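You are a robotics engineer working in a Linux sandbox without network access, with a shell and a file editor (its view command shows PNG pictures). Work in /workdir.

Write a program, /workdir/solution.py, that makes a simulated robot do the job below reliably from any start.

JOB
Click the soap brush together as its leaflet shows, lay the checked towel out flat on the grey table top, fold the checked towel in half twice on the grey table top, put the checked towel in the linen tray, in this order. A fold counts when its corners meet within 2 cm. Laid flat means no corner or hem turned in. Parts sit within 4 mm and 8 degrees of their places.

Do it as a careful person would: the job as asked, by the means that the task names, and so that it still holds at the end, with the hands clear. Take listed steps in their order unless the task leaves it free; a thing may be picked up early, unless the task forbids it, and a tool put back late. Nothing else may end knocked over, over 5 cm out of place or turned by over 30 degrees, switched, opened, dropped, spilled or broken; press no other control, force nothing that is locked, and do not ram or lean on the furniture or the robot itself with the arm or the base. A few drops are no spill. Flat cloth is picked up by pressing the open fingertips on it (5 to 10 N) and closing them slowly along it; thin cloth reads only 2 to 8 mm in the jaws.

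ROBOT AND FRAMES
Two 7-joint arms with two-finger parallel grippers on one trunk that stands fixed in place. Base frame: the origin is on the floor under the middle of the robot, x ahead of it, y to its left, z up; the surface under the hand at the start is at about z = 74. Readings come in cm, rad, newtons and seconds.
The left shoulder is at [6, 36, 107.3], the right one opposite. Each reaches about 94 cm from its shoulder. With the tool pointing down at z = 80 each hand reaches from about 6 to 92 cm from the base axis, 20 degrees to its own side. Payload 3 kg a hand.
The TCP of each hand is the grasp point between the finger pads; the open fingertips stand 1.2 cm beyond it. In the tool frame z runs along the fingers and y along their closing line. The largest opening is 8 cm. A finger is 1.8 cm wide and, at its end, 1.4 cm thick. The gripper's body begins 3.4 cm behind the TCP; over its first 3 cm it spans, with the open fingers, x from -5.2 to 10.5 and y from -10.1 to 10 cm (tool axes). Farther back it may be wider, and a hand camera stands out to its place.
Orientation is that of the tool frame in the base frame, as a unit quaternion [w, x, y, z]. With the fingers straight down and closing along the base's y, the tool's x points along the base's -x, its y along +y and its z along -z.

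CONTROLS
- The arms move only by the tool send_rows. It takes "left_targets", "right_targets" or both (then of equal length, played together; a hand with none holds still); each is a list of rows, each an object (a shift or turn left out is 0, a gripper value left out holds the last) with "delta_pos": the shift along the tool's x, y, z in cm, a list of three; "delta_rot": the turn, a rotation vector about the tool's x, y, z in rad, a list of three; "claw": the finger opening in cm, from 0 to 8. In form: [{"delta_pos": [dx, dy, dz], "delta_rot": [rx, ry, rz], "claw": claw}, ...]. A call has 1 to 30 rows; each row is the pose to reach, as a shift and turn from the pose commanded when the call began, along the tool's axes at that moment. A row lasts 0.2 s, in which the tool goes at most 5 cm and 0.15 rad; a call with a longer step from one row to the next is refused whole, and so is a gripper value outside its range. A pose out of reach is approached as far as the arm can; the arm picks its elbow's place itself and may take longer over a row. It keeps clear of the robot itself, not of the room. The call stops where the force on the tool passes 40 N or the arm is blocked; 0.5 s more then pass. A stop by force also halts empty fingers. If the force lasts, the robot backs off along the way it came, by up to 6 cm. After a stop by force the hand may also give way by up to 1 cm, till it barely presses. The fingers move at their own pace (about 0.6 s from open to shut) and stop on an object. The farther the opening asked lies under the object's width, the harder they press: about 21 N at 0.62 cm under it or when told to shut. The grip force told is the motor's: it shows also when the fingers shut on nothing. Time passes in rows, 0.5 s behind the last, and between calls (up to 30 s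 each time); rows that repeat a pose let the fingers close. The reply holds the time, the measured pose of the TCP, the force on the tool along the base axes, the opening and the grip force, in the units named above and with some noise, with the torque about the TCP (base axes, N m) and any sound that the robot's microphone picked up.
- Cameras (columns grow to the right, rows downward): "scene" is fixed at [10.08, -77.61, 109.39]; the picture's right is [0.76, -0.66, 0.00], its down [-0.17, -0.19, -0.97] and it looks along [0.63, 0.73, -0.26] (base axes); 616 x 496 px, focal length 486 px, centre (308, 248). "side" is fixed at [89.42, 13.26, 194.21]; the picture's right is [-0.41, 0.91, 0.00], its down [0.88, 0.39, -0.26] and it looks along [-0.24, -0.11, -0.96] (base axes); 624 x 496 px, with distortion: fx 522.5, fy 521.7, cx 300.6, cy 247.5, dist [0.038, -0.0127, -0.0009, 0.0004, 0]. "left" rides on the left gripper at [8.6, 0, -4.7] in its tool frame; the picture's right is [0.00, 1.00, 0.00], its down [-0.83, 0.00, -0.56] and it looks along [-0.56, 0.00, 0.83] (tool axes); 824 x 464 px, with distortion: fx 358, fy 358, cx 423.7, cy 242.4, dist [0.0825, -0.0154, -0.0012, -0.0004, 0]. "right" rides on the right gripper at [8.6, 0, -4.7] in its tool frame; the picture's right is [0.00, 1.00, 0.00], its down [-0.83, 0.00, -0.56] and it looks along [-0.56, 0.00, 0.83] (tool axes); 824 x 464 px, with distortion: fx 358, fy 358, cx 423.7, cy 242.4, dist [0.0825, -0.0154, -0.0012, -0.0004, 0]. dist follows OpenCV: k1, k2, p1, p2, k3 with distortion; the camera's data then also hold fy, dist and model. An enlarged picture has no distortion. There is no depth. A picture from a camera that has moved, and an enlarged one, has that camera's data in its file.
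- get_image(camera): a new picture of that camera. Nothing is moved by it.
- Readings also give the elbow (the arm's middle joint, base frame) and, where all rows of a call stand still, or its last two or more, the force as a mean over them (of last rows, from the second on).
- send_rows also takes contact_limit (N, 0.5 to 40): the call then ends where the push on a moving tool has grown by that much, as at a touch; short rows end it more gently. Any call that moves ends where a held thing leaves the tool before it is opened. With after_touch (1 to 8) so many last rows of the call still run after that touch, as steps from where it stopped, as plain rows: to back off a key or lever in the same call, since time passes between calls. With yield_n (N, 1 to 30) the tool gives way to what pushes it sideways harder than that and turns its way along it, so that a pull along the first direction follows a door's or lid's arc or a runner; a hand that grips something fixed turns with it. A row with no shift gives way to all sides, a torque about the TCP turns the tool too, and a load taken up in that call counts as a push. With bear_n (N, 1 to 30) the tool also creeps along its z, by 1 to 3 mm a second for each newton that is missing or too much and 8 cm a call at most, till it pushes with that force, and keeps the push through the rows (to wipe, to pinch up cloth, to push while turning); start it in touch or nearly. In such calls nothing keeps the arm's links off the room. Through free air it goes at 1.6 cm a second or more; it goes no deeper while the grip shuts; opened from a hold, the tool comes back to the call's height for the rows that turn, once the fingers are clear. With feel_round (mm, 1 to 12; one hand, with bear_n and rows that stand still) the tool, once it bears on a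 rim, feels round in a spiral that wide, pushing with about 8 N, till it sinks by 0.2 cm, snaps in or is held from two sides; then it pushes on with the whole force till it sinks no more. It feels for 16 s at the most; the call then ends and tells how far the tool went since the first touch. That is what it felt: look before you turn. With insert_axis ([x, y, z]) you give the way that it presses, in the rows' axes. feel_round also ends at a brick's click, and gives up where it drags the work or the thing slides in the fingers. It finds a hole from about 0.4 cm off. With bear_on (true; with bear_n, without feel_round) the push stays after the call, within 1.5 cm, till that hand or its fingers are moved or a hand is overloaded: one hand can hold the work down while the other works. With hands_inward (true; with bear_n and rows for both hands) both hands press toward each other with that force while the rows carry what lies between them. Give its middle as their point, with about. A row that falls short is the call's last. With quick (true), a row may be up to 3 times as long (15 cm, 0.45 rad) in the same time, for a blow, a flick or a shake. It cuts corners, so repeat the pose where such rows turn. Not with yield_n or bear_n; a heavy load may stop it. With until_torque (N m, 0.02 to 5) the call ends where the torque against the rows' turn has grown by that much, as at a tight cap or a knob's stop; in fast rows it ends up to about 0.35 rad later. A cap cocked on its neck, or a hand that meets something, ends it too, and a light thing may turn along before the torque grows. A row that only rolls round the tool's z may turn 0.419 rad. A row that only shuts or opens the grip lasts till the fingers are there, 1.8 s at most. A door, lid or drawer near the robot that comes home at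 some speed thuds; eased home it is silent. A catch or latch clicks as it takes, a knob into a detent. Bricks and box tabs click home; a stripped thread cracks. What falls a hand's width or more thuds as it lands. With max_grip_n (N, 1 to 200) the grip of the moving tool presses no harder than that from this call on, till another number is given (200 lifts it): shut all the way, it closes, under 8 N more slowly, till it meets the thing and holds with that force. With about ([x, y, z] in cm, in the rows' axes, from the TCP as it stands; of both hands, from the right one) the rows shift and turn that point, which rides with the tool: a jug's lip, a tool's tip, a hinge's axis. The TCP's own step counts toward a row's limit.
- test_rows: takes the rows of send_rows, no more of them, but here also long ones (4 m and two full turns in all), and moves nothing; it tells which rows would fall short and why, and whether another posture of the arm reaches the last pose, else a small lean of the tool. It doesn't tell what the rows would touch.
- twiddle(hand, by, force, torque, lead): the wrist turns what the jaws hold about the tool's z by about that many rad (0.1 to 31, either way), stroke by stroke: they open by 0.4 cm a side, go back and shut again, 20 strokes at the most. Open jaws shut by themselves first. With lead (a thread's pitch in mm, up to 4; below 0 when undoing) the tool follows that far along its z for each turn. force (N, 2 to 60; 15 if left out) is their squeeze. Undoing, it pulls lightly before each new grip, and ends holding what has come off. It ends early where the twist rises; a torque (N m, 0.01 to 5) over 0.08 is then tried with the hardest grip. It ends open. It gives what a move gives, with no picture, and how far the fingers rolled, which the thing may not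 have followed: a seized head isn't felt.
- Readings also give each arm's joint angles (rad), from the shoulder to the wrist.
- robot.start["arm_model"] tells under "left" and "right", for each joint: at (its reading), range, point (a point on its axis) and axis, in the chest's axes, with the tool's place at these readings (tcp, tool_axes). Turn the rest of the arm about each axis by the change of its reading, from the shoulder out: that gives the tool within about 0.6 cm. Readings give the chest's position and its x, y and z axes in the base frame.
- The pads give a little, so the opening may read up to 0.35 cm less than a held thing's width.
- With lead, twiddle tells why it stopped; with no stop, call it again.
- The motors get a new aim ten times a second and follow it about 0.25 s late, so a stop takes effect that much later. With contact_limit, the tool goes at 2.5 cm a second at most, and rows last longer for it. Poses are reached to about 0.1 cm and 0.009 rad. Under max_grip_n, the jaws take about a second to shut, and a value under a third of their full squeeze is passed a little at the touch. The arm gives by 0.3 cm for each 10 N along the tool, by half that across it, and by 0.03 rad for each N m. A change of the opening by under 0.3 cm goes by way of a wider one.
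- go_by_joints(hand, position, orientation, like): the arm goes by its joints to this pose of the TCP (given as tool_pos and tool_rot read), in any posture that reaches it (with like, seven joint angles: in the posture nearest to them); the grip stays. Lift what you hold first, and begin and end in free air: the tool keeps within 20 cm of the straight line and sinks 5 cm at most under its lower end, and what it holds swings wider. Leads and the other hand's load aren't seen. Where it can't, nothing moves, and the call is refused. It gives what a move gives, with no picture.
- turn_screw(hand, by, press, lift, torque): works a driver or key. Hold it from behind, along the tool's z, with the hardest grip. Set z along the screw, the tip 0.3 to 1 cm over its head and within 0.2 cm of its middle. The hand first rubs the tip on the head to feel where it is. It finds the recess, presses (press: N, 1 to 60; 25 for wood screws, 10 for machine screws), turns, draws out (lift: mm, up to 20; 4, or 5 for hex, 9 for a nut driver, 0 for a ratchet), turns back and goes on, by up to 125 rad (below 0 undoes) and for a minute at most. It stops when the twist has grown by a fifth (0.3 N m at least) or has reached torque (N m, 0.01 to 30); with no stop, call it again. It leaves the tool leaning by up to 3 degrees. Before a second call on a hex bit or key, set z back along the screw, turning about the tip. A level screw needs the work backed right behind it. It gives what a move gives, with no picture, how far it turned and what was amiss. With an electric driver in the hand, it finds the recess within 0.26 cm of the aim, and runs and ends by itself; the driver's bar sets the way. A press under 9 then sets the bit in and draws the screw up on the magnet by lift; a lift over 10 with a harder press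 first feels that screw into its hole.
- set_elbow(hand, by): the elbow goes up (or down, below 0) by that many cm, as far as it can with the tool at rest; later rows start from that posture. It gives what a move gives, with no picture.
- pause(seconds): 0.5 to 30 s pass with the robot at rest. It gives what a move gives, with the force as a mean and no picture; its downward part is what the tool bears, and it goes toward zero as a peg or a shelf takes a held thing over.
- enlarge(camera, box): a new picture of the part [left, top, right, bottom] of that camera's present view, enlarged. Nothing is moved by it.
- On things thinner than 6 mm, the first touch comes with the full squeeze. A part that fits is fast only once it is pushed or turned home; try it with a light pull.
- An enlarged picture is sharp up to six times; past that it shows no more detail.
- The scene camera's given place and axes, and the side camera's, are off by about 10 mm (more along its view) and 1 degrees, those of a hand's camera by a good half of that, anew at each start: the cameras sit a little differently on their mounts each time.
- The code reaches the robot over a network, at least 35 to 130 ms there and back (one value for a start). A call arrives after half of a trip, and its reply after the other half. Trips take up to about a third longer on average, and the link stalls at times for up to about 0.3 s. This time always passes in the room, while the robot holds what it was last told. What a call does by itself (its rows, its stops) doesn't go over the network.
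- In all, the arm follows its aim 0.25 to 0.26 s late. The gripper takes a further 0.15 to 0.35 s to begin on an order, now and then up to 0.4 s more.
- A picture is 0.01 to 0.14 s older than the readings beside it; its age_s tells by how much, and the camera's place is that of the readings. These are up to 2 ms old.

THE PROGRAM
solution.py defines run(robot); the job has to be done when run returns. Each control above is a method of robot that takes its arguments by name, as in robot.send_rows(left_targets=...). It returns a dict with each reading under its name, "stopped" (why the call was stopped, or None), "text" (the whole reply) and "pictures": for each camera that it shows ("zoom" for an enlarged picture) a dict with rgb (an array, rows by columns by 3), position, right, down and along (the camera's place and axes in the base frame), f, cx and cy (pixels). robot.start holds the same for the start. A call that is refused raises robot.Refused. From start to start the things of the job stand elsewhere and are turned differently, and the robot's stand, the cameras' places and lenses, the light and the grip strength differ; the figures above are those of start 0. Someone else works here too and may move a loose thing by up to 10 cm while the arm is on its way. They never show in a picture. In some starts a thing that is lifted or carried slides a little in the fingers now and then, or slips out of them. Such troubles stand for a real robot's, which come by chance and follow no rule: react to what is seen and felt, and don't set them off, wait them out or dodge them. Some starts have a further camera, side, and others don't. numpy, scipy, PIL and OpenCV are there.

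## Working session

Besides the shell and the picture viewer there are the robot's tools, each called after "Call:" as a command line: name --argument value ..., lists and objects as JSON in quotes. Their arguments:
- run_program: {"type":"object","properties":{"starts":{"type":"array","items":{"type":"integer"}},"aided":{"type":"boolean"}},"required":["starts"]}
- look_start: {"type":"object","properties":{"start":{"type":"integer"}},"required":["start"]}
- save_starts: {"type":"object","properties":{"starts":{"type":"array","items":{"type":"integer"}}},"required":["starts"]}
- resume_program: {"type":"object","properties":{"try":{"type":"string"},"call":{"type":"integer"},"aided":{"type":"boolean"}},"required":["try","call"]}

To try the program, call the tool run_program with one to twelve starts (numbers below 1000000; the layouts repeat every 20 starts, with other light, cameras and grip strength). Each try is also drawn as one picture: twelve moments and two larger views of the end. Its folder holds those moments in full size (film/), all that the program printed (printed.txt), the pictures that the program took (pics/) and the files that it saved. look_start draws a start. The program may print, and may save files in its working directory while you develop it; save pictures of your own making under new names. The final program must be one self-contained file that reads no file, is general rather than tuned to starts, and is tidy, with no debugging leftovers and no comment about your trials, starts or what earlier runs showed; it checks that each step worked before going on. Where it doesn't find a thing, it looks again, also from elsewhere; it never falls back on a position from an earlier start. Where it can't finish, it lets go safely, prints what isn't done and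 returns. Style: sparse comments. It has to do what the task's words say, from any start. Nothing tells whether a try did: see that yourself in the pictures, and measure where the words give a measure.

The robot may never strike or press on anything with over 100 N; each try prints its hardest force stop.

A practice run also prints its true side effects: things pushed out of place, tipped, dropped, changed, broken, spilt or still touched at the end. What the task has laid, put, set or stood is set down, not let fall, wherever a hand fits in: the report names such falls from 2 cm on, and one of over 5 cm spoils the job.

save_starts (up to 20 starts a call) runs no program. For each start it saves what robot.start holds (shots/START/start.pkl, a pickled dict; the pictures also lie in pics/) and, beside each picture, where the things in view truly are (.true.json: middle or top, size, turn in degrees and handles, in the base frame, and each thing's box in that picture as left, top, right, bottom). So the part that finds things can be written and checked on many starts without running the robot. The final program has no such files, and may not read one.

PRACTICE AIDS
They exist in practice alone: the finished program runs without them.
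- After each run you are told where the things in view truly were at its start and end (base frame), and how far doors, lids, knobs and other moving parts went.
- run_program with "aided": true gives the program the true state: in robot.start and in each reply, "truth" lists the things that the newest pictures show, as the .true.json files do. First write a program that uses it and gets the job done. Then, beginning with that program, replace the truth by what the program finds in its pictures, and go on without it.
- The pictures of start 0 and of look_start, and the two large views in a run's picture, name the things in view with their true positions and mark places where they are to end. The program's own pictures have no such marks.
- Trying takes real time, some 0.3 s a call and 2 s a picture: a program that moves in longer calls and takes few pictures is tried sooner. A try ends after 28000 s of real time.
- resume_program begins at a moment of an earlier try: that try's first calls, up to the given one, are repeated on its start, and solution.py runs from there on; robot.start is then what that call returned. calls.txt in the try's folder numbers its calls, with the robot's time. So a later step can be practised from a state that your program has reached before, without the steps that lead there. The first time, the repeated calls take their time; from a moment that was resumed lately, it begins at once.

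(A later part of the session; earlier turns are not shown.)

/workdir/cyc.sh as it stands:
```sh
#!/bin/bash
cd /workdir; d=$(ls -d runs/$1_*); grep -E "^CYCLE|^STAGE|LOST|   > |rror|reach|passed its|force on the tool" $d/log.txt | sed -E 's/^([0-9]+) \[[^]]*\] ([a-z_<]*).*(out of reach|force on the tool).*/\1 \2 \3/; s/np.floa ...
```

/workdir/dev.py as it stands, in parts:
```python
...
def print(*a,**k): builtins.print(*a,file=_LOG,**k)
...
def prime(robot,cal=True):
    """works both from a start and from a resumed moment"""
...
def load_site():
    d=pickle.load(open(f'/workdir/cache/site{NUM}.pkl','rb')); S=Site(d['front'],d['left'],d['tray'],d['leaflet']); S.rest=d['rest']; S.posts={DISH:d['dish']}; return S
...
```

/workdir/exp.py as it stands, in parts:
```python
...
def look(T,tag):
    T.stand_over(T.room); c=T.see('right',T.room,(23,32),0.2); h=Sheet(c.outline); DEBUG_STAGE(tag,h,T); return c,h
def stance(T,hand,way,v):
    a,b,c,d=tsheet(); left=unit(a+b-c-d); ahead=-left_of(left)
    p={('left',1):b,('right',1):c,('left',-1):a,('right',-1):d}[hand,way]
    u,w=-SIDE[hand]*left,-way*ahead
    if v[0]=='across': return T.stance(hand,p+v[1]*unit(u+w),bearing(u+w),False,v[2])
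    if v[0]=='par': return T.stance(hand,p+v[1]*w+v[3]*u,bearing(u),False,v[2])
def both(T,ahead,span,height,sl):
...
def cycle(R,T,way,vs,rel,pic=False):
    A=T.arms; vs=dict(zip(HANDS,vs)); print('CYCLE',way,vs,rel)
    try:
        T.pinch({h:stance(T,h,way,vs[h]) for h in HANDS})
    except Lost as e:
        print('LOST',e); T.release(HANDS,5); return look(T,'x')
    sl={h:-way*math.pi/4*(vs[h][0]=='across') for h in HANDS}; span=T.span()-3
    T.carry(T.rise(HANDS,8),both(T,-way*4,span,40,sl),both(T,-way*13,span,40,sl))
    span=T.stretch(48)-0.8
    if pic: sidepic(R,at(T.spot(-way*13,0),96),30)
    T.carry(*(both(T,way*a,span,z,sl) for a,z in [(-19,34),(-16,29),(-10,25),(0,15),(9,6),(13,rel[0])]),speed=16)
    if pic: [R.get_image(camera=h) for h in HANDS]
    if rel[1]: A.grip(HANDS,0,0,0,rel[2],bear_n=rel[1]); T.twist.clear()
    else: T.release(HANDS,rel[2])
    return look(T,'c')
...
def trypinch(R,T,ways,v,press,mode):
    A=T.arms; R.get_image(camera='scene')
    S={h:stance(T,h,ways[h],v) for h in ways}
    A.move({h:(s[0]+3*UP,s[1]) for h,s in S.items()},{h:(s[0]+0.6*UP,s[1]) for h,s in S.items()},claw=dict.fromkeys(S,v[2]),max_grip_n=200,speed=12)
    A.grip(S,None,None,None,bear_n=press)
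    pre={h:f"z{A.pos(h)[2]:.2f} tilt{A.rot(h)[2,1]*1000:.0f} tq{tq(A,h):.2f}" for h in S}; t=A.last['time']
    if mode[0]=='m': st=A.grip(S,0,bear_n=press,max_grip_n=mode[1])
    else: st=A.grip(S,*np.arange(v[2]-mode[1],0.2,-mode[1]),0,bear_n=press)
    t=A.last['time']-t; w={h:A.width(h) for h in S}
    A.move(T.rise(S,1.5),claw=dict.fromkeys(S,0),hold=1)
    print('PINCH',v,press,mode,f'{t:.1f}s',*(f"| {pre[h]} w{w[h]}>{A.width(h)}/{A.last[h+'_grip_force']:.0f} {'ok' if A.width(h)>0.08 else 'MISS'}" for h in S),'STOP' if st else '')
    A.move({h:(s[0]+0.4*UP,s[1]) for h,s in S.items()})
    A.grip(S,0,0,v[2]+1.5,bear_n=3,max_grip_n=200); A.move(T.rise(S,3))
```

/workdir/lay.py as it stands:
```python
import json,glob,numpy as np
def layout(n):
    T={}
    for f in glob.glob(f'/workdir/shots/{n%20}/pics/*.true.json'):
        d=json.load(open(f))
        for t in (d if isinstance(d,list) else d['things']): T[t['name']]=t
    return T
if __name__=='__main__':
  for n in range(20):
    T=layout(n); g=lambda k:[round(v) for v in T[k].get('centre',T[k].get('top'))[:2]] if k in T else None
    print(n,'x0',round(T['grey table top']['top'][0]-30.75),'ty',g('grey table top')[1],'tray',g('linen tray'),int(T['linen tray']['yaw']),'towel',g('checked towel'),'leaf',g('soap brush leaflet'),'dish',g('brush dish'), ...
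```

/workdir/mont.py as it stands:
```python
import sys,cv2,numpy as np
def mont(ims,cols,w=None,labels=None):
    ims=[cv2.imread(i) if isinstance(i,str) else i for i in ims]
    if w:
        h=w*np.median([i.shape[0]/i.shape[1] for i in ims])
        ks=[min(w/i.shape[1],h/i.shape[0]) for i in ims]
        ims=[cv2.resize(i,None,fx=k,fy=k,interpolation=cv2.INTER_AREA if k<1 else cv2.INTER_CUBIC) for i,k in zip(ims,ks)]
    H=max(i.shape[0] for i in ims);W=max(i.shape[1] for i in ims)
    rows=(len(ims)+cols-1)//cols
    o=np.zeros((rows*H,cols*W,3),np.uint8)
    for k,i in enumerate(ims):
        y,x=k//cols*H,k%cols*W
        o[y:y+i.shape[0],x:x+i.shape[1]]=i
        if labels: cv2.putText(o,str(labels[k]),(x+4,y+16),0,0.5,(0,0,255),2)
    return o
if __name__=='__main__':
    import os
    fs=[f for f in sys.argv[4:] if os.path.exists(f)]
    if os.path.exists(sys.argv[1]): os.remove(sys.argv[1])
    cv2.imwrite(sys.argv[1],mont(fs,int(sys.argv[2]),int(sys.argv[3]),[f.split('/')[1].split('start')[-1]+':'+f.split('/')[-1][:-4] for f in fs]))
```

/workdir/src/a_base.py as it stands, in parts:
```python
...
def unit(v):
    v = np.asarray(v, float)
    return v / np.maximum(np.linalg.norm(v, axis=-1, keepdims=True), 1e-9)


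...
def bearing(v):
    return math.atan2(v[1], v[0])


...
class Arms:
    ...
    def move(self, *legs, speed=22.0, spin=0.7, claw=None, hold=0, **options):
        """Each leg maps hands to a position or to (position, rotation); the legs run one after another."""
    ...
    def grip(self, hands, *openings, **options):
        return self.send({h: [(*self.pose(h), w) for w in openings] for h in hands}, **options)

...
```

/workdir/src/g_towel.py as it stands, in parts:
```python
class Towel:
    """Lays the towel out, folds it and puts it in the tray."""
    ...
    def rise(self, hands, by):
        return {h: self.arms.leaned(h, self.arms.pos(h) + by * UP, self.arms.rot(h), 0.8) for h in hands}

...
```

```bash
cd /workdir; grep -E "PINCH|STAGE|rror" runs/035_*/log.txt | sed "s/PINCH ('across', //"
```

```text
STAGE 0 @006 mid[1.1 0.2] L[46.9 47.3] W[33.2 33.2] rag 2.4 bl 1.1 | open 0.98 d01 33.4 d23 33.3 d03 47.1 d12 46.5 d02 56.6 d13 58.4
2.0, 3.5) 5 ('m', 15) 3.9s | z75.39 tilt-4 tq-0.09 w0.24>0.24/12 ok | z75.40 tilt-0 tq0.00 w0.24>0.24/12 ok 
2.0, 3.5) 8 ('m', 15) 4.0s | z75.38 tilt0 tq0.04 w0.26>0.26/13 ok | z75.39 tilt-3 tq-0.07 w0.26>0.26/13 ok 
2.0, 3.5) 12 ('m', 15) 3.5s | z75.38 tilt0 tq0.05 w0.25>0.23/14 ok | z75.37 tilt-4 tq-0.21 w0.27>0.24/13 ok 
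2.0, 3.5) 5 ('s', 0.4) 4.7s | z75.39 tilt3 tq-0.01 w0.25>0.22/21 ok | z75.38 tilt-6 tq-0.05 w0.23>0.23/21 ok 
2.0, 3.5) 8 ('s', 0.4) 7.6s | z75.38 tilt1 tq0.08 w0.21>0.21/20 ok | z75.37 tilt-4 tq-0.08 w0.26>0.26/9 ok 
2.0, 3.5) 12 ('s', 0.4) 7.4s | z75.39 tilt-0 tq0.13 w0.26>0.26/8 ok | z75.36 tilt-4 tq-0.10 w0.29>0.29/7 ok 
2.0, 3.5) 5 ('m', 7) 3.5s | z75.37 tilt0 tq0.02 w0.26>0.26/7 ok | z75.41 tilt1 tq0.01 w0.28>0.28/6 ok 
2.0, 3.5) 8 ('m', 7) 3.7s | z75.37 tilt-2 tq-0.00 w0.26>0.26/6 ok | z75.38 tilt-4 tq-0.04 w0.27>0.27/7 ok 
2.0, 3.5) 12 ('m', 7) 3.9s | z75.40 tilt-3 tq-0.05 w0.24>0.24/6 ok | z75.39 tilt-1 tq-0.08 w0.29>0.29/7 ok 
2.0, 3.5) 5 ('m', 200) 2.1s | z75.37 tilt-4 tq-0.01 w0.24>0.24/21 ok | z75.39 tilt-0 tq-0.03 w0.26>0.26/21 ok 
2.0, 3.5) 8 ('m', 200) 2.0s | z75.39 tilt-1 tq0.03 w0.26>0.26/21 ok | z75.38 tilt-1 tq0.03 w0.22>0.22/21 ok 
2.0, 3.5) 12 ('m', 200) 2.1s | z75.32 tilt-1 tq0.46 w0.28>0.28/21 ok | z75.38 tilt-6 tq-0.10 w0.26>0.26/21 ok 
1.6, 2.6) 8 ('m', 15) 1.0s | z75.23 tilt0 tq0.00 w2.31>0.22/21 ok | z75.40 tilt1 tq0.02 w2.03>0.23/13 ok STOP
2.8, 4.0) 8 ('m', 15) 3.5s | z75.38 tilt-1 tq-0.03 w0.28>0.28/13 ok | z75.39 tilt-3 tq-0.03 w0.27>0.26/13 ok 
2.8, 5.5) 8 ('m', 15) 3.4s | z75.37 tilt-3 tq0.05 w0.29>0.29/12 ok | z75.39 tilt-3 tq-0.01 w0.25>0.25/13 ok 
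1.6, 2.6) 8 ('s', 0.4) 3.3s | z75.37 tilt-3 tq0.03 w0.22>0.22/21 ok | z75.38 tilt-2 tq-0.02 w0.23>0.23/21 ok 
2.8, 4.0) 8 ('s', 0.4) 7.7s | z75.38 tilt0 tq0.01 w0.3>0.3/5 ok | z75.38 tilt-3 tq-0.08 w0.3>0.29/4 ok 
2.8, 5.5) 8 ('s', 0.4) 3.8s | z75.39 tilt1 tq-0.01 w0.29>0.29/13 ok | z75.39 tilt-1 tq0.01 w0.28>0.28/17 ok 
STAGE 1 @153 mid[1.7 0.2] L[48.1 48.3] W[31.9 31.6] rag 3.2 bl 3.3 | open 0.89 d01 32.4 d23 31.7 d03 45.6 d12 45.7 d02 57.9 d13 53.6
```

```bash
cd /workdir && sed -i "s/T.pinch({h:stance(T,h,way,vs\[h\]) for h in HANDS})/T.pinch({h:stance(T,h,way,vs[h]) for h in HANDS},ease=1.4*(vs['left'][0]=='across'),press=6)/" exp.py && cat > solution.py <<'E'
exec(open('/workdir/dev.py').read()); exec(open('/workdir/exp.py').read())
@guarded
def run(robot):
    R,A,E=prime(robot); S=load_site(); T=Towel(A,E,S); T.room=T.room-[1,0]; look(T,'0')
    cycle(R,T,-1,[('across',2.0,3.5),('across',1.8,2.6)],(1.5,0,5),True)
    cycle(R,T,1,[('across',2.0,3.5),('across',1.8,2.6)],(1.5,0,5))
    cycle(R,T,-1,[('across',1.8,2.6),('across',2.0,3.5)],(0.7,3,6))
    cycle(R,T,1,[('across',1.8,2.6),('across',2.0,3.5)],(0.7,3,6))
    cycle(R,T,-1,[('par',2.6,3.4,1.3),('par',2.2,2.6,1.1)],(2,0,6),True)
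E
```

```text
(no output)
```

Call:
resume_program --try "032_start20" --call 150 --aided true

```text
start 20: the program ran to its end; ended at 336 s after 54 calls; force stops 0; side effects: none; picture: runs/036_start20/film.png
truly, at the start (base frame, cm): brush dish middle [67.5, 29.7, 75.0], turned 58.0 degrees; bristle head middle [55.7, 48.4, 76.1], turned 150.0 degrees; brush seal middle [65.6, 45.6, 74.9], turned -81.0 degrees; soap chamber middle [46.5, 46.3, 76.2], turned 35.0 degrees; push top middle [47.4, 16.8, 74.9], turned 119.0 degrees; checked towel middle [63.9, 3.9, 75.8], its own corners [[53.0, 9.6, 74.1], [64.1, 10.3, 74.2], [66.4, 9.8, 74.1], [68.1, -10.3, 74.1]], 23% lying open; grey table top top [72.7, 5.2, 74.0], turned -90.0 degrees; linen tray top [72.1, -29.3, 74.6], turned -92.0 degrees; ring rest middle [65.6, 45.6, 74.3], turned -81.0 degrees; linen tray middle [72.1, -29.3, 75.4], turned -92.0 degrees; soap brush leaflet middle [89.8, 25.8, 87.3], turned -86.0 degrees
truly, at the end (base frame, cm): brush dish middle [56.8, 47.7, 75.0], turned 51.0 degrees; bristle head middle [56.9, 47.8, 76.9], turned 148.0 degrees; brush seal middle [56.9, 47.8, 77.9], turned -78.0 degrees; soap chamber middle [56.9, 47.8, 80.4], turned 31.0 degrees; push top middle [56.9, 47.8, 82.9], turned 115.0 degrees; checked towel middle [57.6, 9.1, 74.1], its own corners [[41.6, 32.4, 74.4], [74.0, 32.5, 74.2], [74.8, -14.2, 74.8], [41.4, -14.8, 74.1]], 97% lying open; grey table top top [72.7, 5.2, 74.0], turned -90.0 degrees; linen tray top [72.1, -29.3, 74.6], turned -92.0 degrees
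```

```bash
cd /workdir; ./cyc.sh 036; cat > pics.sh <<'E'
#!/bin/bash
cd /workdir; d=$(ls -d runs/$1_*); python3 mont.py v/a.jpg ${2:-4} ${3:-420} $(for f in $(ls $d/d/*.png | grep -vE 'prime|stand_over'); do p=${f%.png}_plan.jpg; [ -f $p ] && echo $p || echo $f; done | awk '{a[NR]=$0} END{for(i=2;i<=NR;i++) if(!(a[i]~/scene/ && a[i+1]~/scene/)) print a[i]}')
E
chmod +x pics.sh; ./pics.sh 036
```

```text
STAGE 0 @006 mid[ 1.2 -0.4] L[49.5 47.3] W[33.3 33.2] rag 2.4 bl 2.5 | open 0.98 d01 33.4 d23 33.3 d03 47.1 d12 46.5 ;
C -1 {('across', 2.0, 3.5), ('across', 1.8, 2.6)} (1.5, 0, 5);p l 0.24/20.9 r 0.0/16.3;LOST the pinch came up empty;STAGE x @015 mid[ 0.9 -0.6] L[48.3 47.7] W[32.6 32.8] rag 2.9 bl 2.8 | open 0.96 d01 32.8 d23 33.0 d03 45.8 d12 47.3 ;
C 1 {('across', 2.0, 3.5), ('across', 1.8, 2.6)} (1.5, 0, 5);p l 0.01/3.5 r 0.26/21.3;LOST the pinch came up empty;STAGE x @024 mid[1.4 0.7] L[46.7 45.7] W[32.7 32.8] rag 0.7 bl 0.4 | open 0.96 d01 32.8 d23 33.2 d03 47.3 d12 45.7 ;
C -1 {('across', 1.8, 2.6), ('across', 2.0, 3.5)} (0.7, 3, 6);p l 0.24/21.3 r 0.02/16.8;LOST the pinch came up empty;STAGE x @033 mid[ 1.3 -0.9] L[48.4 49.6] W[32.3 32.4] rag 3.2 bl 3.0 | open 0.96 d01 32.7 d23 33.1 d03 45.9 d12 46.8 ;
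C 1 {('across', 1.8, 2.6), ('across', 2.0, 3.5)} (0.7, 3, 6);p l 0.15/20.8 r 0.21/21.4;span 45.03;STAGE c @045 mid[-1.8 -0.7] L[47. 48.6] W[33.2 32.8] rag 2.1 bl 2.2 | open 0.97 d01 33.5 d23 33.2 d03 47.6 d12 45.5 ;
C -1 {('par', 2.6, 3.4, 1.3), ('par', 2.2, 2.6, 1.1)} (2, 0, 6);p l 0.17/21.0 r 0.0/16.4;LOST the pinch came up empty;STAGE x @054 mid[-2.1 -0.6] L[46.9 49.4] W[32.5 33.1] rag 1.9 bl 2.2 | open 0.97 d01 32.4 d23 33.4 d03 47.2 d12 46.7 ;
```

View /workdir/v/a.jpg

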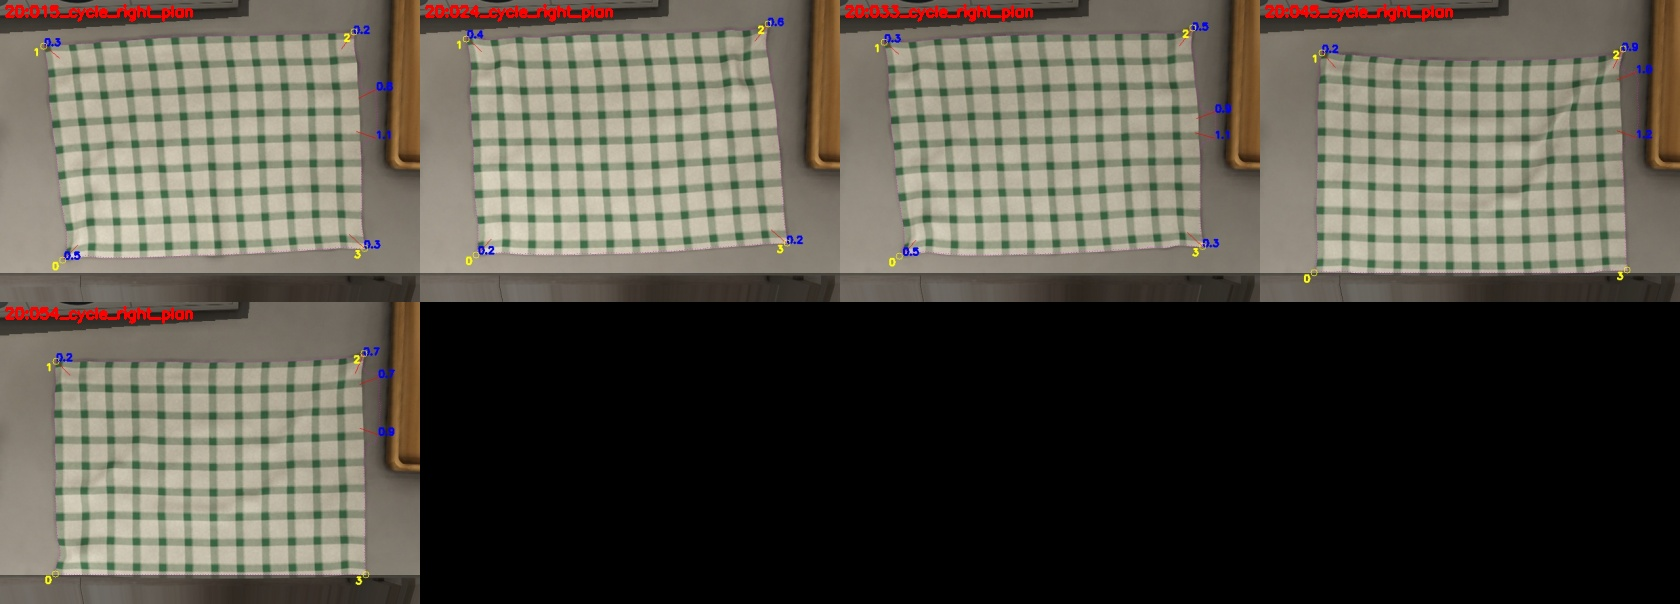

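```bash
cd /workdir && python3 - <<'E'
s=open('exp.py').read()
s=s.replace("    if v[0]=='par':","    if v[0]=='along': return T.stance(hand,p+v[1]*unit(u+w),bearing(u+w),True,v[2])\n    if v[0]=='par':")
s=s.replace("""*(f"| {pre[h]} w{w[h]}>""","""*(f"| {pre[h][:6]} {pre[h].split()[-1]} w{w[h]}>""")
s=s.replace("A.grip(S,0,0,v[2]+1.5,bear_n=3,max_grip_n=200); A.move(T.rise(S,3))","A.grip(S,0,0,v[2]+0.5,bear_n=3,max_grip_n=200); A.move(T.rise(S,3))")
open('exp.py','w').write(s)
E
cat > solution.py <<'E'
exec(open('/workdir/dev.py').read()); exec(open('/workdir/exp.py').read())
@guarded
def run(robot):
    R,A,E=prime(robot); S=load_site(); T=Towel(A,E,S); T.room=T.room-[1,0]; look(T,'0')
    W={'right':-1}
    for v in (('across',2.0,3.5),('along',2.4,2.2),('along',2.8,3.0),('across',2.4,4.5),('across',2.8,5.5),('par',2.2,2.6,1.1),('par',2.6,3.4,1.1)):
        for press,mode in ((6,('m',15)),(6,('m',200)),(14,('m',200))):
            trypinch(R,T,W,v,press,mode)
    look(T,'1')
E
```

```text
(no output)
```

Call:
resume_program --try "032_start20" --call 150 --aided true

```text
start 20: the program ran to its end; ended at 460 s after 177 calls; force stops 1, the hardest at 40 N; side effects: none; picture: runs/037_start20/film.png
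truly, at the start (base frame, cm): brush dish middle [67.5, 29.7, 75.0], turned 58.0 degrees; bristle head middle [55.7, 48.4, 76.1], turned 150.0 degrees; brush seal middle [65.6, 45.6, 74.9], turned -81.0 degrees; soap chamber middle [46.5, 46.3, 76.2], turned 35.0 degrees; push top middle [47.4, 16.8, 74.9], turned 119.0 degrees; checked towel middle [63.9, 3.9, 75.8], its own corners [[53.0, 9.6, 74.1], [64.1, 10.3, 74.2], [66.4, 9.8, 74.1], [68.1, -10.3, 74.1]], 23% lying open; grey table top top [72.7, 5.2, 74.0], turned -90.0 degrees; linen tray top [72.1, -29.3, 74.6], turned -92.0 degrees; ring rest middle [65.6, 45.6, 74.3], turned -81.0 degrees; linen tray middle [72.1, -29.3, 75.4], turned -92.0 degrees; soap brush leaflet middle [89.8, 25.8, 87.3], turned -86.0 degrees
truly, at the end (base frame, cm): brush dish middle [56.8, 47.7, 75.0], turned 51.0 degrees; bristle head middle [56.9, 47.8, 76.9], turned 148.0 degrees; brush seal middle [56.9, 47.8, 77.9], turned -78.0 degrees; soap chamber middle [56.9, 47.8, 80.4], turned 31.0 degrees; push top middle [56.9, 47.8, 82.9], turned 115.0 degrees; checked towel middle [52.3, -1.3, 73.7], its own corners [[41.1, 19.7, 67.5], [67.0, 23.3, 74.1], [68.9, -17.6, 74.6], [39.5, -26.6, 71.5]], 77% lying open; grey table top top [72.7, 5.2, 74.0], turned -90.0 degrees; linen tray top [72.1, -29.3, 74.6], turned -92.0 degrees
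```

```bash
cd /workdir; grep -E "PINCH|STAGE|rror" runs/037_*/log.txt | sed "s/PINCH //"
```

```text
STAGE 0 @006 mid[1.1 0.2] L[46.8 47.3] W[33.2 33.2] rag 2.4 bl 1.1 | open 0.98 d01 33.4 d23 33.3 d03 47.1 d12 46.5 d02 56.6 d13 58.4
('across', 2.0, 3.5) 6 ('m', 15) 4.0s | z75.39 tq0.04 w0.0>0.0/12 MISS 
('across', 2.0, 3.5) 6 ('m', 200) 5.6s | z75.39 tq-0.06 w0.0>0.0/12 MISS 
('across', 2.0, 3.5) 14 ('m', 200) 5.6s | z75.35 tq-0.05 w0.01>0.01/7 MISS 
('along', 2.4, 2.2) 6 ('m', 15) 2.2s | z75.39 tq-0.03 w0.0>0.0/17 MISS 
('along', 2.4, 2.2) 6 ('m', 200) 2.1s | z75.40 tq-0.04 w0.01>0.01/17 MISS 
('along', 2.4, 2.2) 14 ('m', 200) 1.1s | z75.39 tq-0.01 w0.01>0.01/16 MISS 
('along', 2.8, 3.0) 6 ('m', 15) 3.7s | z75.38 tq-0.04 w0.22>0.22/14 ok 
('along', 2.8, 3.0) 6 ('m', 200) 5.5s | z75.38 tq-0.05 w0.24>0.24/8 ok 
('along', 2.8, 3.0) 14 ('m', 200) 5.5s | z75.37 tq-0.10 w0.28>0.27/6 ok 
('across', 2.4, 4.5) 6 ('m', 15) 3.1s | z75.40 tq0.03 w0.24>0.23/12 ok 
('across', 2.4, 4.5) 6 ('m', 200) 2.5s | z75.37 tq0.09 w0.24>0.24/21 ok 
('across', 2.4, 4.5) 14 ('m', 200) 1.7s | z75.20 tq0.37 w0.27>0.27/21 ok STOP
('across', 2.8, 5.5) 6 ('m', 15) 3.3s | z75.35 tq-0.10 w0.27>0.27/13 ok 
('across', 2.8, 5.5) 6 ('m', 200) 2.0s | z75.34 tq-0.30 w0.27>0.27/21 ok 
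('across', 2.8, 5.5) 14 ('m', 200) 2.8s | z75.34 tq-0.17 w0.24>0.24/20 ok 
('par', 2.2, 2.6, 1.1) 6 ('m', 15) 5.5s | z75.40 tq-0.07 w0.05>0.0/16 MISS 
('par', 2.2, 2.6, 1.1) 6 ('m', 200) 5.6s | z75.37 tq0.04 w0.0>0.0/0 MISS 
('par', 2.2, 2.6, 1.1) 14 ('m', 200) 5.6s | z75.40 tq-0.06 w0.0>0.0/6 MISS 
('par', 2.6, 3.4, 1.1) 6 ('m', 15) 2.6s | z75.41 tq-0.01 w0.0>0.0/17 MISS 
('par', 2.6, 3.4, 1.1) 6 ('m', 200) 2.0s | z75.38 tq0.04 w0.03>0.03/16 MISS 
('par', 2.6, 3.4, 1.1) 14 ('m', 200) 1.8s | z75.35 tq0.26 w0.03>0.03/14 MISS 
STAGE 1 @177 mid[-5.1 -9.4] L[43.8 44.8] W[25.9 27.9] rag 3.9 bl 3.9 | open 0.77 d01 27.0 d23 30.9 d03 46.5 d12 40.9 d02 47.1 d13 57.0
```

```bash
cd /workdir && sed -i "s/ease=1.4\*(vs\['left'\]\[0\]=='across')/ease=1.6/; s/(vs\[h\]\[0\]=='across') for h/(vs[h][0]!='par') for h/; s/(9,6),(13,rel\[0\])/(10,6),(14.5,rel[0])/" exp.py && cat > solution.py <<'E'
exec(open('/workdir/dev.py').read()); exec(open('/workdir/exp.py').read())
@guarded
def run(robot):
    R,A,E=prime(robot); S=load_site(); T=Towel(A,E,S); T.room=T.room-[1,0]; look(T,'0')
    s,m,l=('across',2.0,3.5),('across',2.4,4.5),('along',2.9,3.2)
    cycle(R,T,-1,[m,m],(1.5,0,5),True)
    cycle(R,T,1,[m,m],(1.5,0,5))
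    cycle(R,T,-1,[s,l],(1.5,0,5))
    cycle(R,T,1,[l,s],(1.5,0,5))
    cycle(R,T,-1,[m,m],(0.7,3,6))
    cycle(R,T,1,[m,m],(0.7,3,6))
    cycle(R,T,-1,[s,l],(3,0,5))
    cycle(R,T,1,[m,m],(3,0,5))
E
```

```text
(no output)
```

Call:
resume_program --try "032_start20" --call 150 --aided true

```text
start 20: the program ran to its end; ended at 414 s after 90 calls; force stops 1, the hardest at 40 N; side effects: none; picture: runs/038_start20/film.png
truly, at the start (base frame, cm): brush dish middle [67.5, 29.7, 75.0], turned 58.0 degrees; bristle head middle [55.7, 48.4, 76.1], turned 150.0 degrees; brush seal middle [65.6, 45.6, 74.9], turned -81.0 degrees; soap chamber middle [46.5, 46.3, 76.2], turned 35.0 degrees; push top middle [47.4, 16.8, 74.9], turned 119.0 degrees; checked towel middle [63.9, 3.9, 75.8], its own corners [[53.0, 9.6, 74.1], [64.1, 10.3, 74.2], [66.4, 9.8, 74.1], [68.1, -10.3, 74.1]], 23% lying open; grey table top top [72.7, 5.2, 74.0], turned -90.0 degrees; linen tray top [72.1, -29.3, 74.6], turned -92.0 degrees; ring rest middle [65.6, 45.6, 74.3], turned -81.0 degrees; linen tray middle [72.1, -29.3, 75.4], turned -92.0 degrees; soap brush leaflet middle [89.8, 25.8, 87.3], turned -86.0 degrees
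truly, at the end (base frame, cm): brush dish middle [56.8, 47.7, 75.0], turned 51.0 degrees; bristle head middle [56.9, 47.8, 76.9], turned 148.0 degrees; brush seal middle [56.9, 47.8, 77.9], turned -78.0 degrees; soap chamber middle [56.9, 47.8, 80.4], turned 31.0 degrees; push top middle [56.9, 47.8, 82.9], turned 115.0 degrees; checked towel middle [60.8, 11.1, 74.2], its own corners [[44.8, 35.2, 74.5], [76.8, 33.5, 74.1], [77.6, -12.3, 74.9], [45.1, -12.0, 74.1]], 97% lying open; grey table top top [72.7, 5.2, 74.0], turned -90.0 degrees; linen tray top [72.1, -29.3, 74.6], turned -92.0 degrees
```

```bash
cd /workdir; ./cyc.sh 038; ./pics.sh 038
```

```text
STAGE 0 @006 mid[ 1.2 -0.4] L[49.5 47.3] W[33.2 33.3] rag 2.4 bl 2.5 | open 0.98 d01 33.4 d23 33.3 d03 47.1 d12 46.5 ;
C -1 {('across', 2.4, 4.5), ('across', 2.4, 4.5)} (1.5, 0, 5);p l 0.24/21.1 r 0.25/21.1;span 42.33;STAGE c @022 mid[ 0.2 -0.6] L[45.2 46.9] W[32.5 32.7] rag 1.1 bl 0.5 | open 0.96 d01 32.5 d23 32.9 d03 45.4 d12 47.5 ;
C 1 {('across', 2.4, 4.5), ('across', 2.4, 4.5)} (1.5, 0, 5);p l 0.24/20.5 r 0.29/21.4;span 42.5;STAGE c @034 mid[ 0.1 -0.5] L[47. 46.9] W[33.1 32.2] rag 1.7 bl 0.8 | open 0.96 d01 33.2 d23 32.5 d03 47.7 d12 46.2 ;
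C -1 {('across', 2.0, 3.5), ('along', 2.9, 3.2)} (1.5, 0, 5);p l 0.26/20.7 r 0.22/21.4;span 43.6;STAGE c @046 mid[-0.1 -1.3] L[46.7 46.9] W[32.8 33.4] rag 0.8 bl 1.1 | open 0.98 d01 33.0 d23 32.8 d03 46.5 d12 47.6 ;
C 1 {('along', 2.9, 3.2), ('across', 2.0, 3.5)} (1.5, 0, 5);LOST no room for the hand;STAGE x @050 mid[-0.2 -1.3] L[46.7 47. ] W[32.8 33.4] rag 0.8 bl 1.1 | open 0.98 d01 33.0 d23 32.8 d03 46.5 d12 47.6 ;
C -1 {('across', 2.4, 4.5), ('across', 2.4, 4.5)} (0.7, 3, 6);p l 0.25/13.0 r 0.24/20.8;span 41.5;STAGE c @062 mid[-0.3 -1.4] L[44.1 46.7] W[31.4 32.6] rag 2.1 bl 0.4 | open 0.93 d01 31.8 d23 32.5 d03 45.9 d12 47.5 ;
C 1 {('across', 2.4, 4.5), ('across', 2.4, 4.5)} (0.7, 3, 6);LOST no room for the hand;STAGE x @066 mid[-0.3 -1.4] L[44.1 46.7] W[31.4 32.5] rag 2.2 bl 0.3 | open 0.93 d01 31.8 d23 32.5 d03 45.9 d12 47.5 ;
C -1 {('across', 2.0, 3.5), ('along', 2.9, 3.2)} (3, 0, 5);70 pinch<cycle force on the tool;p l 0.26/20.9 r 0.21/20.9;span 41.88;STAGE c @078 mid[-0.6 -1.5] L[44.7 46.7] W[31.8 33.4] rag 1.9 bl 1.5 | open 0.95 d01 29.1 d23 32.9 d03 46.0 d12 45.7 ;
C 1 {('across', 2.4, 4.5), ('across', 2.4, 4.5)} (3, 0, 5);p l 0.22/21.3 r 0.27/20.8;span 39.56;STAGE c @090 mid[1. 2.1] L[46.7 45.5] W[32.9 32.8] rag 0.9 bl 0.7 | open 0.97 d01 32.0 d23 32.5 d03 47.2 d12 45.8 ;
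```

View /workdir/v/a.jpg

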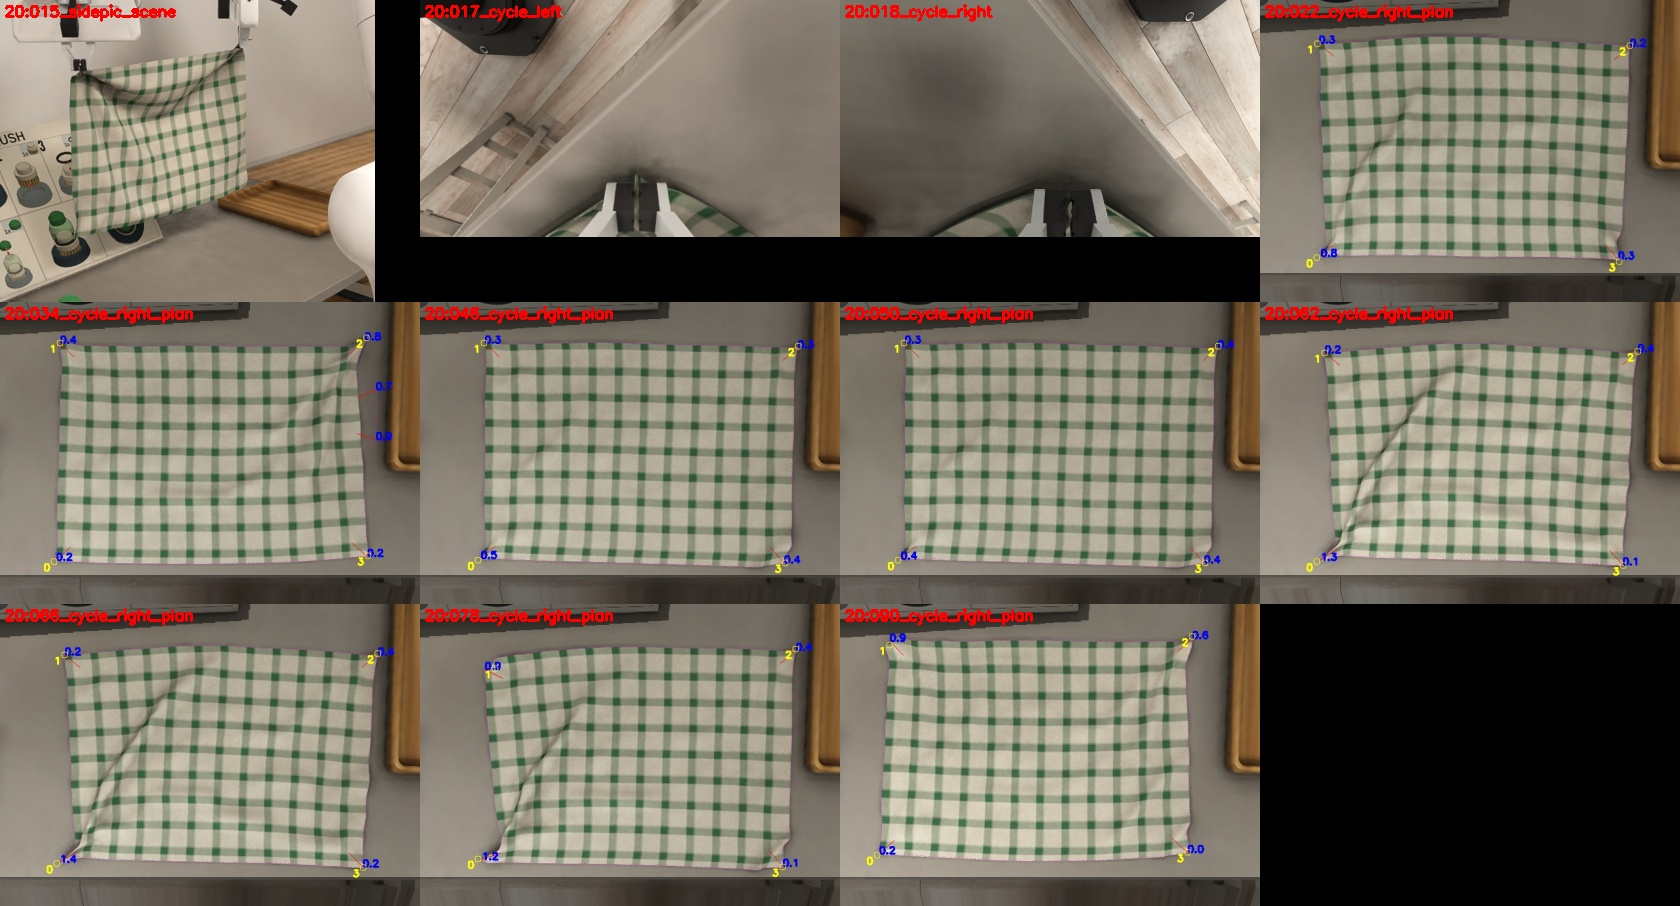

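```bash
cd /workdir && for n in 30 31; do grep "RES room" runs/032_start$n/log.txt; sed -n '/RES room/,$p' runs/032_start$n/log.txt | grep -m3 -B2 -E "reach|no room" | grep -v truth| sed -E 's/ F\[[^]]*\]//g' | cut -c1-260; done; grep -m2 -B1 "pinch<unravel.*reach" runs/032_start26/log.txt | cut -c1-300; python3 - <<'E'
import sys; sys.path.insert(0,'/workdir')
import lay,json,pickle,numpy as np
L=json.load(open('/workdir/cache/leaf.json'))
for n in range(20):
    T=lay.layout(n); T.update(L.get(str(n),{})); tb=T['grey table top']['top']; t=T['linen tray']; p=t.get('top',t.get('centre')); lf=T.get('soap brush leaflet')
    f=tb[0]-30.75
    print(n,'front %.0f'%f,'y %.0f'%tb[1],'tray %.0f %.0f %d'%(p[0],p[1],t['yaw']+90),'leaf foot+%.1f y%.0f %d'%(lf['centre'][0]-9.9-f,lf['centre'][1],lf['yaw']+90) if lf else '', 'towel',[round(v) for v in T['checked towel']['centre'][:2]], 'c3',[round(v) for v in T['checked towel']['own_corners'][3][:2]])
m=pickle.load(open('/workdir/shots/0/start.pkl','rb'))['arm_model']['right']; print(np.round(m['range'],2).tolist())
E
```

```text
RES room [51.25 -4.  ] 0.02 front 32.25 leaf [70.05 11.35]
168 [460|299.4] pinch<unravel r:[65.0,-25.5,75.6] w0.22 g40 stops so far: 1, the hardest at 40 N
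   > pinched True r 0.22/40.0
169 [475|303.5] trail<unravel l:[40.8,46.9,104.5] w7.99 g0 r:[51.5,5.3,124.6] w0.23 g40 right hand out of reach, approached as far as the arm can: row 16 (row 16: joint 1 at its end (1 is at the sho stops so far: 1, the hardest at 40 N
171 [479|304.6] trail<unravel l:[40.8,46.9,104.5] w7.99 g0 r:[51.4,5.3,124.5] w0.23 g40 right hand out of reach, approached as far as the arm can: row 1 (row 1: joint 1 at its end (1 is at the shoul stops so far: 1, the hardest at 40 N
--
   > hang 47.5 tail 0.2
173 [485|306.0] release<unravel r:[51.4,5.3,124.5] w4.05 g0 stops so far: 1, the hardest at 40 N
174 [486|306.9] unravel<spread l:[40.5,46.8,105.0] w7.99 g0 r:[51.4,5.3,124.8] w4.05 g0 right hand out of reach, approached as far as the arm can: row 1 (row 1: joint 1 at its end (1 is at the shoul stops so far: 1, the hardest at 40 N
RES room [66.1  14.25] 0.0 front 47.1 leaf [86.23 14.45]
179 [536|316.0] release<unravel r:[64.0,-4.7,79.4] w4.06 g0
180 [540|319.6] unravel<spread l:[37.7,60.0,109.9] w8.01 g0 r:[64.1,-4.6,89.4] w4.06 g0
   > LOST no room for the hand
--
194 [615|349.7] release<unravel r:[64.1,-5.0,79.2] w4.0 g0
195 [619|352.5] unravel<spread l:[38.2,60.4,110.2] w7.98 g0 r:[64.1,-4.9,89.0] w4.0 g0
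   > LOST no room for the hand
--
209 [687|383.9] release<unravel r:[64.1,-4.6,79.4] w4.02 g0
210 [691|387.4] unravel<spread l:[38.2,60.3,110.2] w8.0 g0 r:[64.2,-4.8,89.2] w4.02 g0
   > LOST no room for the hand
253 [877|491.1] pinch<unravel r:[72.0,20.9,76.0] w5.48 g0 F[0,1,0] stops so far: 1, the hardest at 44 N
254 [879|492.0] pinch<unravel r:[72.3,21.1,75.7] w5.51 g0 F[1,0,3] right hand out of reach, approached as far as the arm can: row 2 (row 2: the arm is stretched; short by 0.0 cm stops so far: 1, the hardest at 44 N
255 [893|497.5] pinch<unravel r:[72.4,21.0,75.7] w0.34 g15 F[0,-1,7] right hand out of reach, approached as far as the arm can: row 3 (row 3: the arm is stretched; short by 0.0 cm stops so far: 1, the hardest at 44 N
0 front 42 y 5 tray 72 -29 -2 leaf foot+37.9 y26 4 towel [64, 4] c3 [68, -10]
1 front 47 y -10 tray 72 -42 -9 leaf foot+36.1 y1 -3 towel [64, -16] c3 [56, -28]
2 front 47 y -10 tray 72 -40 7 leaf foot+39.5 y6 0 towel [68, -12] c3 [69, -23]
3 front 42 y 5 tray 66 -27 1 leaf foot+40.2 y23 3 towel [66, 2] c3 [61, -8]
4 front 47 y -5 tray 79 -37 -11 leaf foot+40.0 y18 1 towel [64, -11] c3 [53, -26]
5 front 37 y -10 tray 60 -43 5 leaf foot+38.5 y11 4 towel [63, -12] c3 [54, -26]
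6 front 52 y 0 tray 83 -32 -3 leaf foot+40.6 y24 1 towel [70, -1] c3 [58, -7]
7 front 42 y 0 tray 62 -30 5 leaf foot+41.5 y20 0 towel [67, -1] c3 [58, -7]
8 front 42 y -5 tray 64 -35 8 leaf foot+37.8 y10 5 towel [58, -8] c3 [50, -16]
9 front 42 y 0 tray 72 -31 7 leaf foot+36.8 y21 -4 towel [61, -4] c3 [59, -12]
10 front 32 y -10 tray 53 -42 3 leaf foot+38.0 y12 2 towel [56, -8] c3 [45, -15]
11 front 47 y 5 tray 72 -24 -3 leaf foot+39.2 y15 1 towel [65, 3] c3 [56, -5]
12 front 32 y -10 tray 51 -40 8 leaf foot+40.8 y7 0 towel [52, -12] c3 [43, -16]
13 front 42 y -10 tray 72 -42 -3 leaf foot+41.5 y10 0 towel [66, -9] c3 [59, -23]
14 front 37 y -10 tray 63 -42 10 leaf foot+41.5 y10 0 towel [66, -7] c3 [57, -16]
15 front 42 y -5 tray 74 -39 3 leaf foot+38.6 y10 6 towel [58, -9] c3 [50, -20]
16 front 47 y 5 tray 70 -30 -5 leaf foot+38.4 y16 -6 towel [68, -1] c3 [60, -8]
17 front 47 y -5 tray 68 -40 -1 leaf foot+37.0 y7 0 towel [65, -4] c3 [58, -3]
18 front 42 y -15 tray 74 -50 3 leaf foot+39.8 y2 -3 towel [63, -15] c3 [53, -28]
19 front 52 y -5 tray 74 -40 -4 leaf foot+39.0 y15 0 towel [73, -2] c3 [64, -16]
[[-2.86, 2.86], [-1.73, 1.73], [-2.86, 2.86], [0.1, 3.04], [-2.86, 2.86], [-0.58, 3.12], [-3.65, 2.08]]
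```

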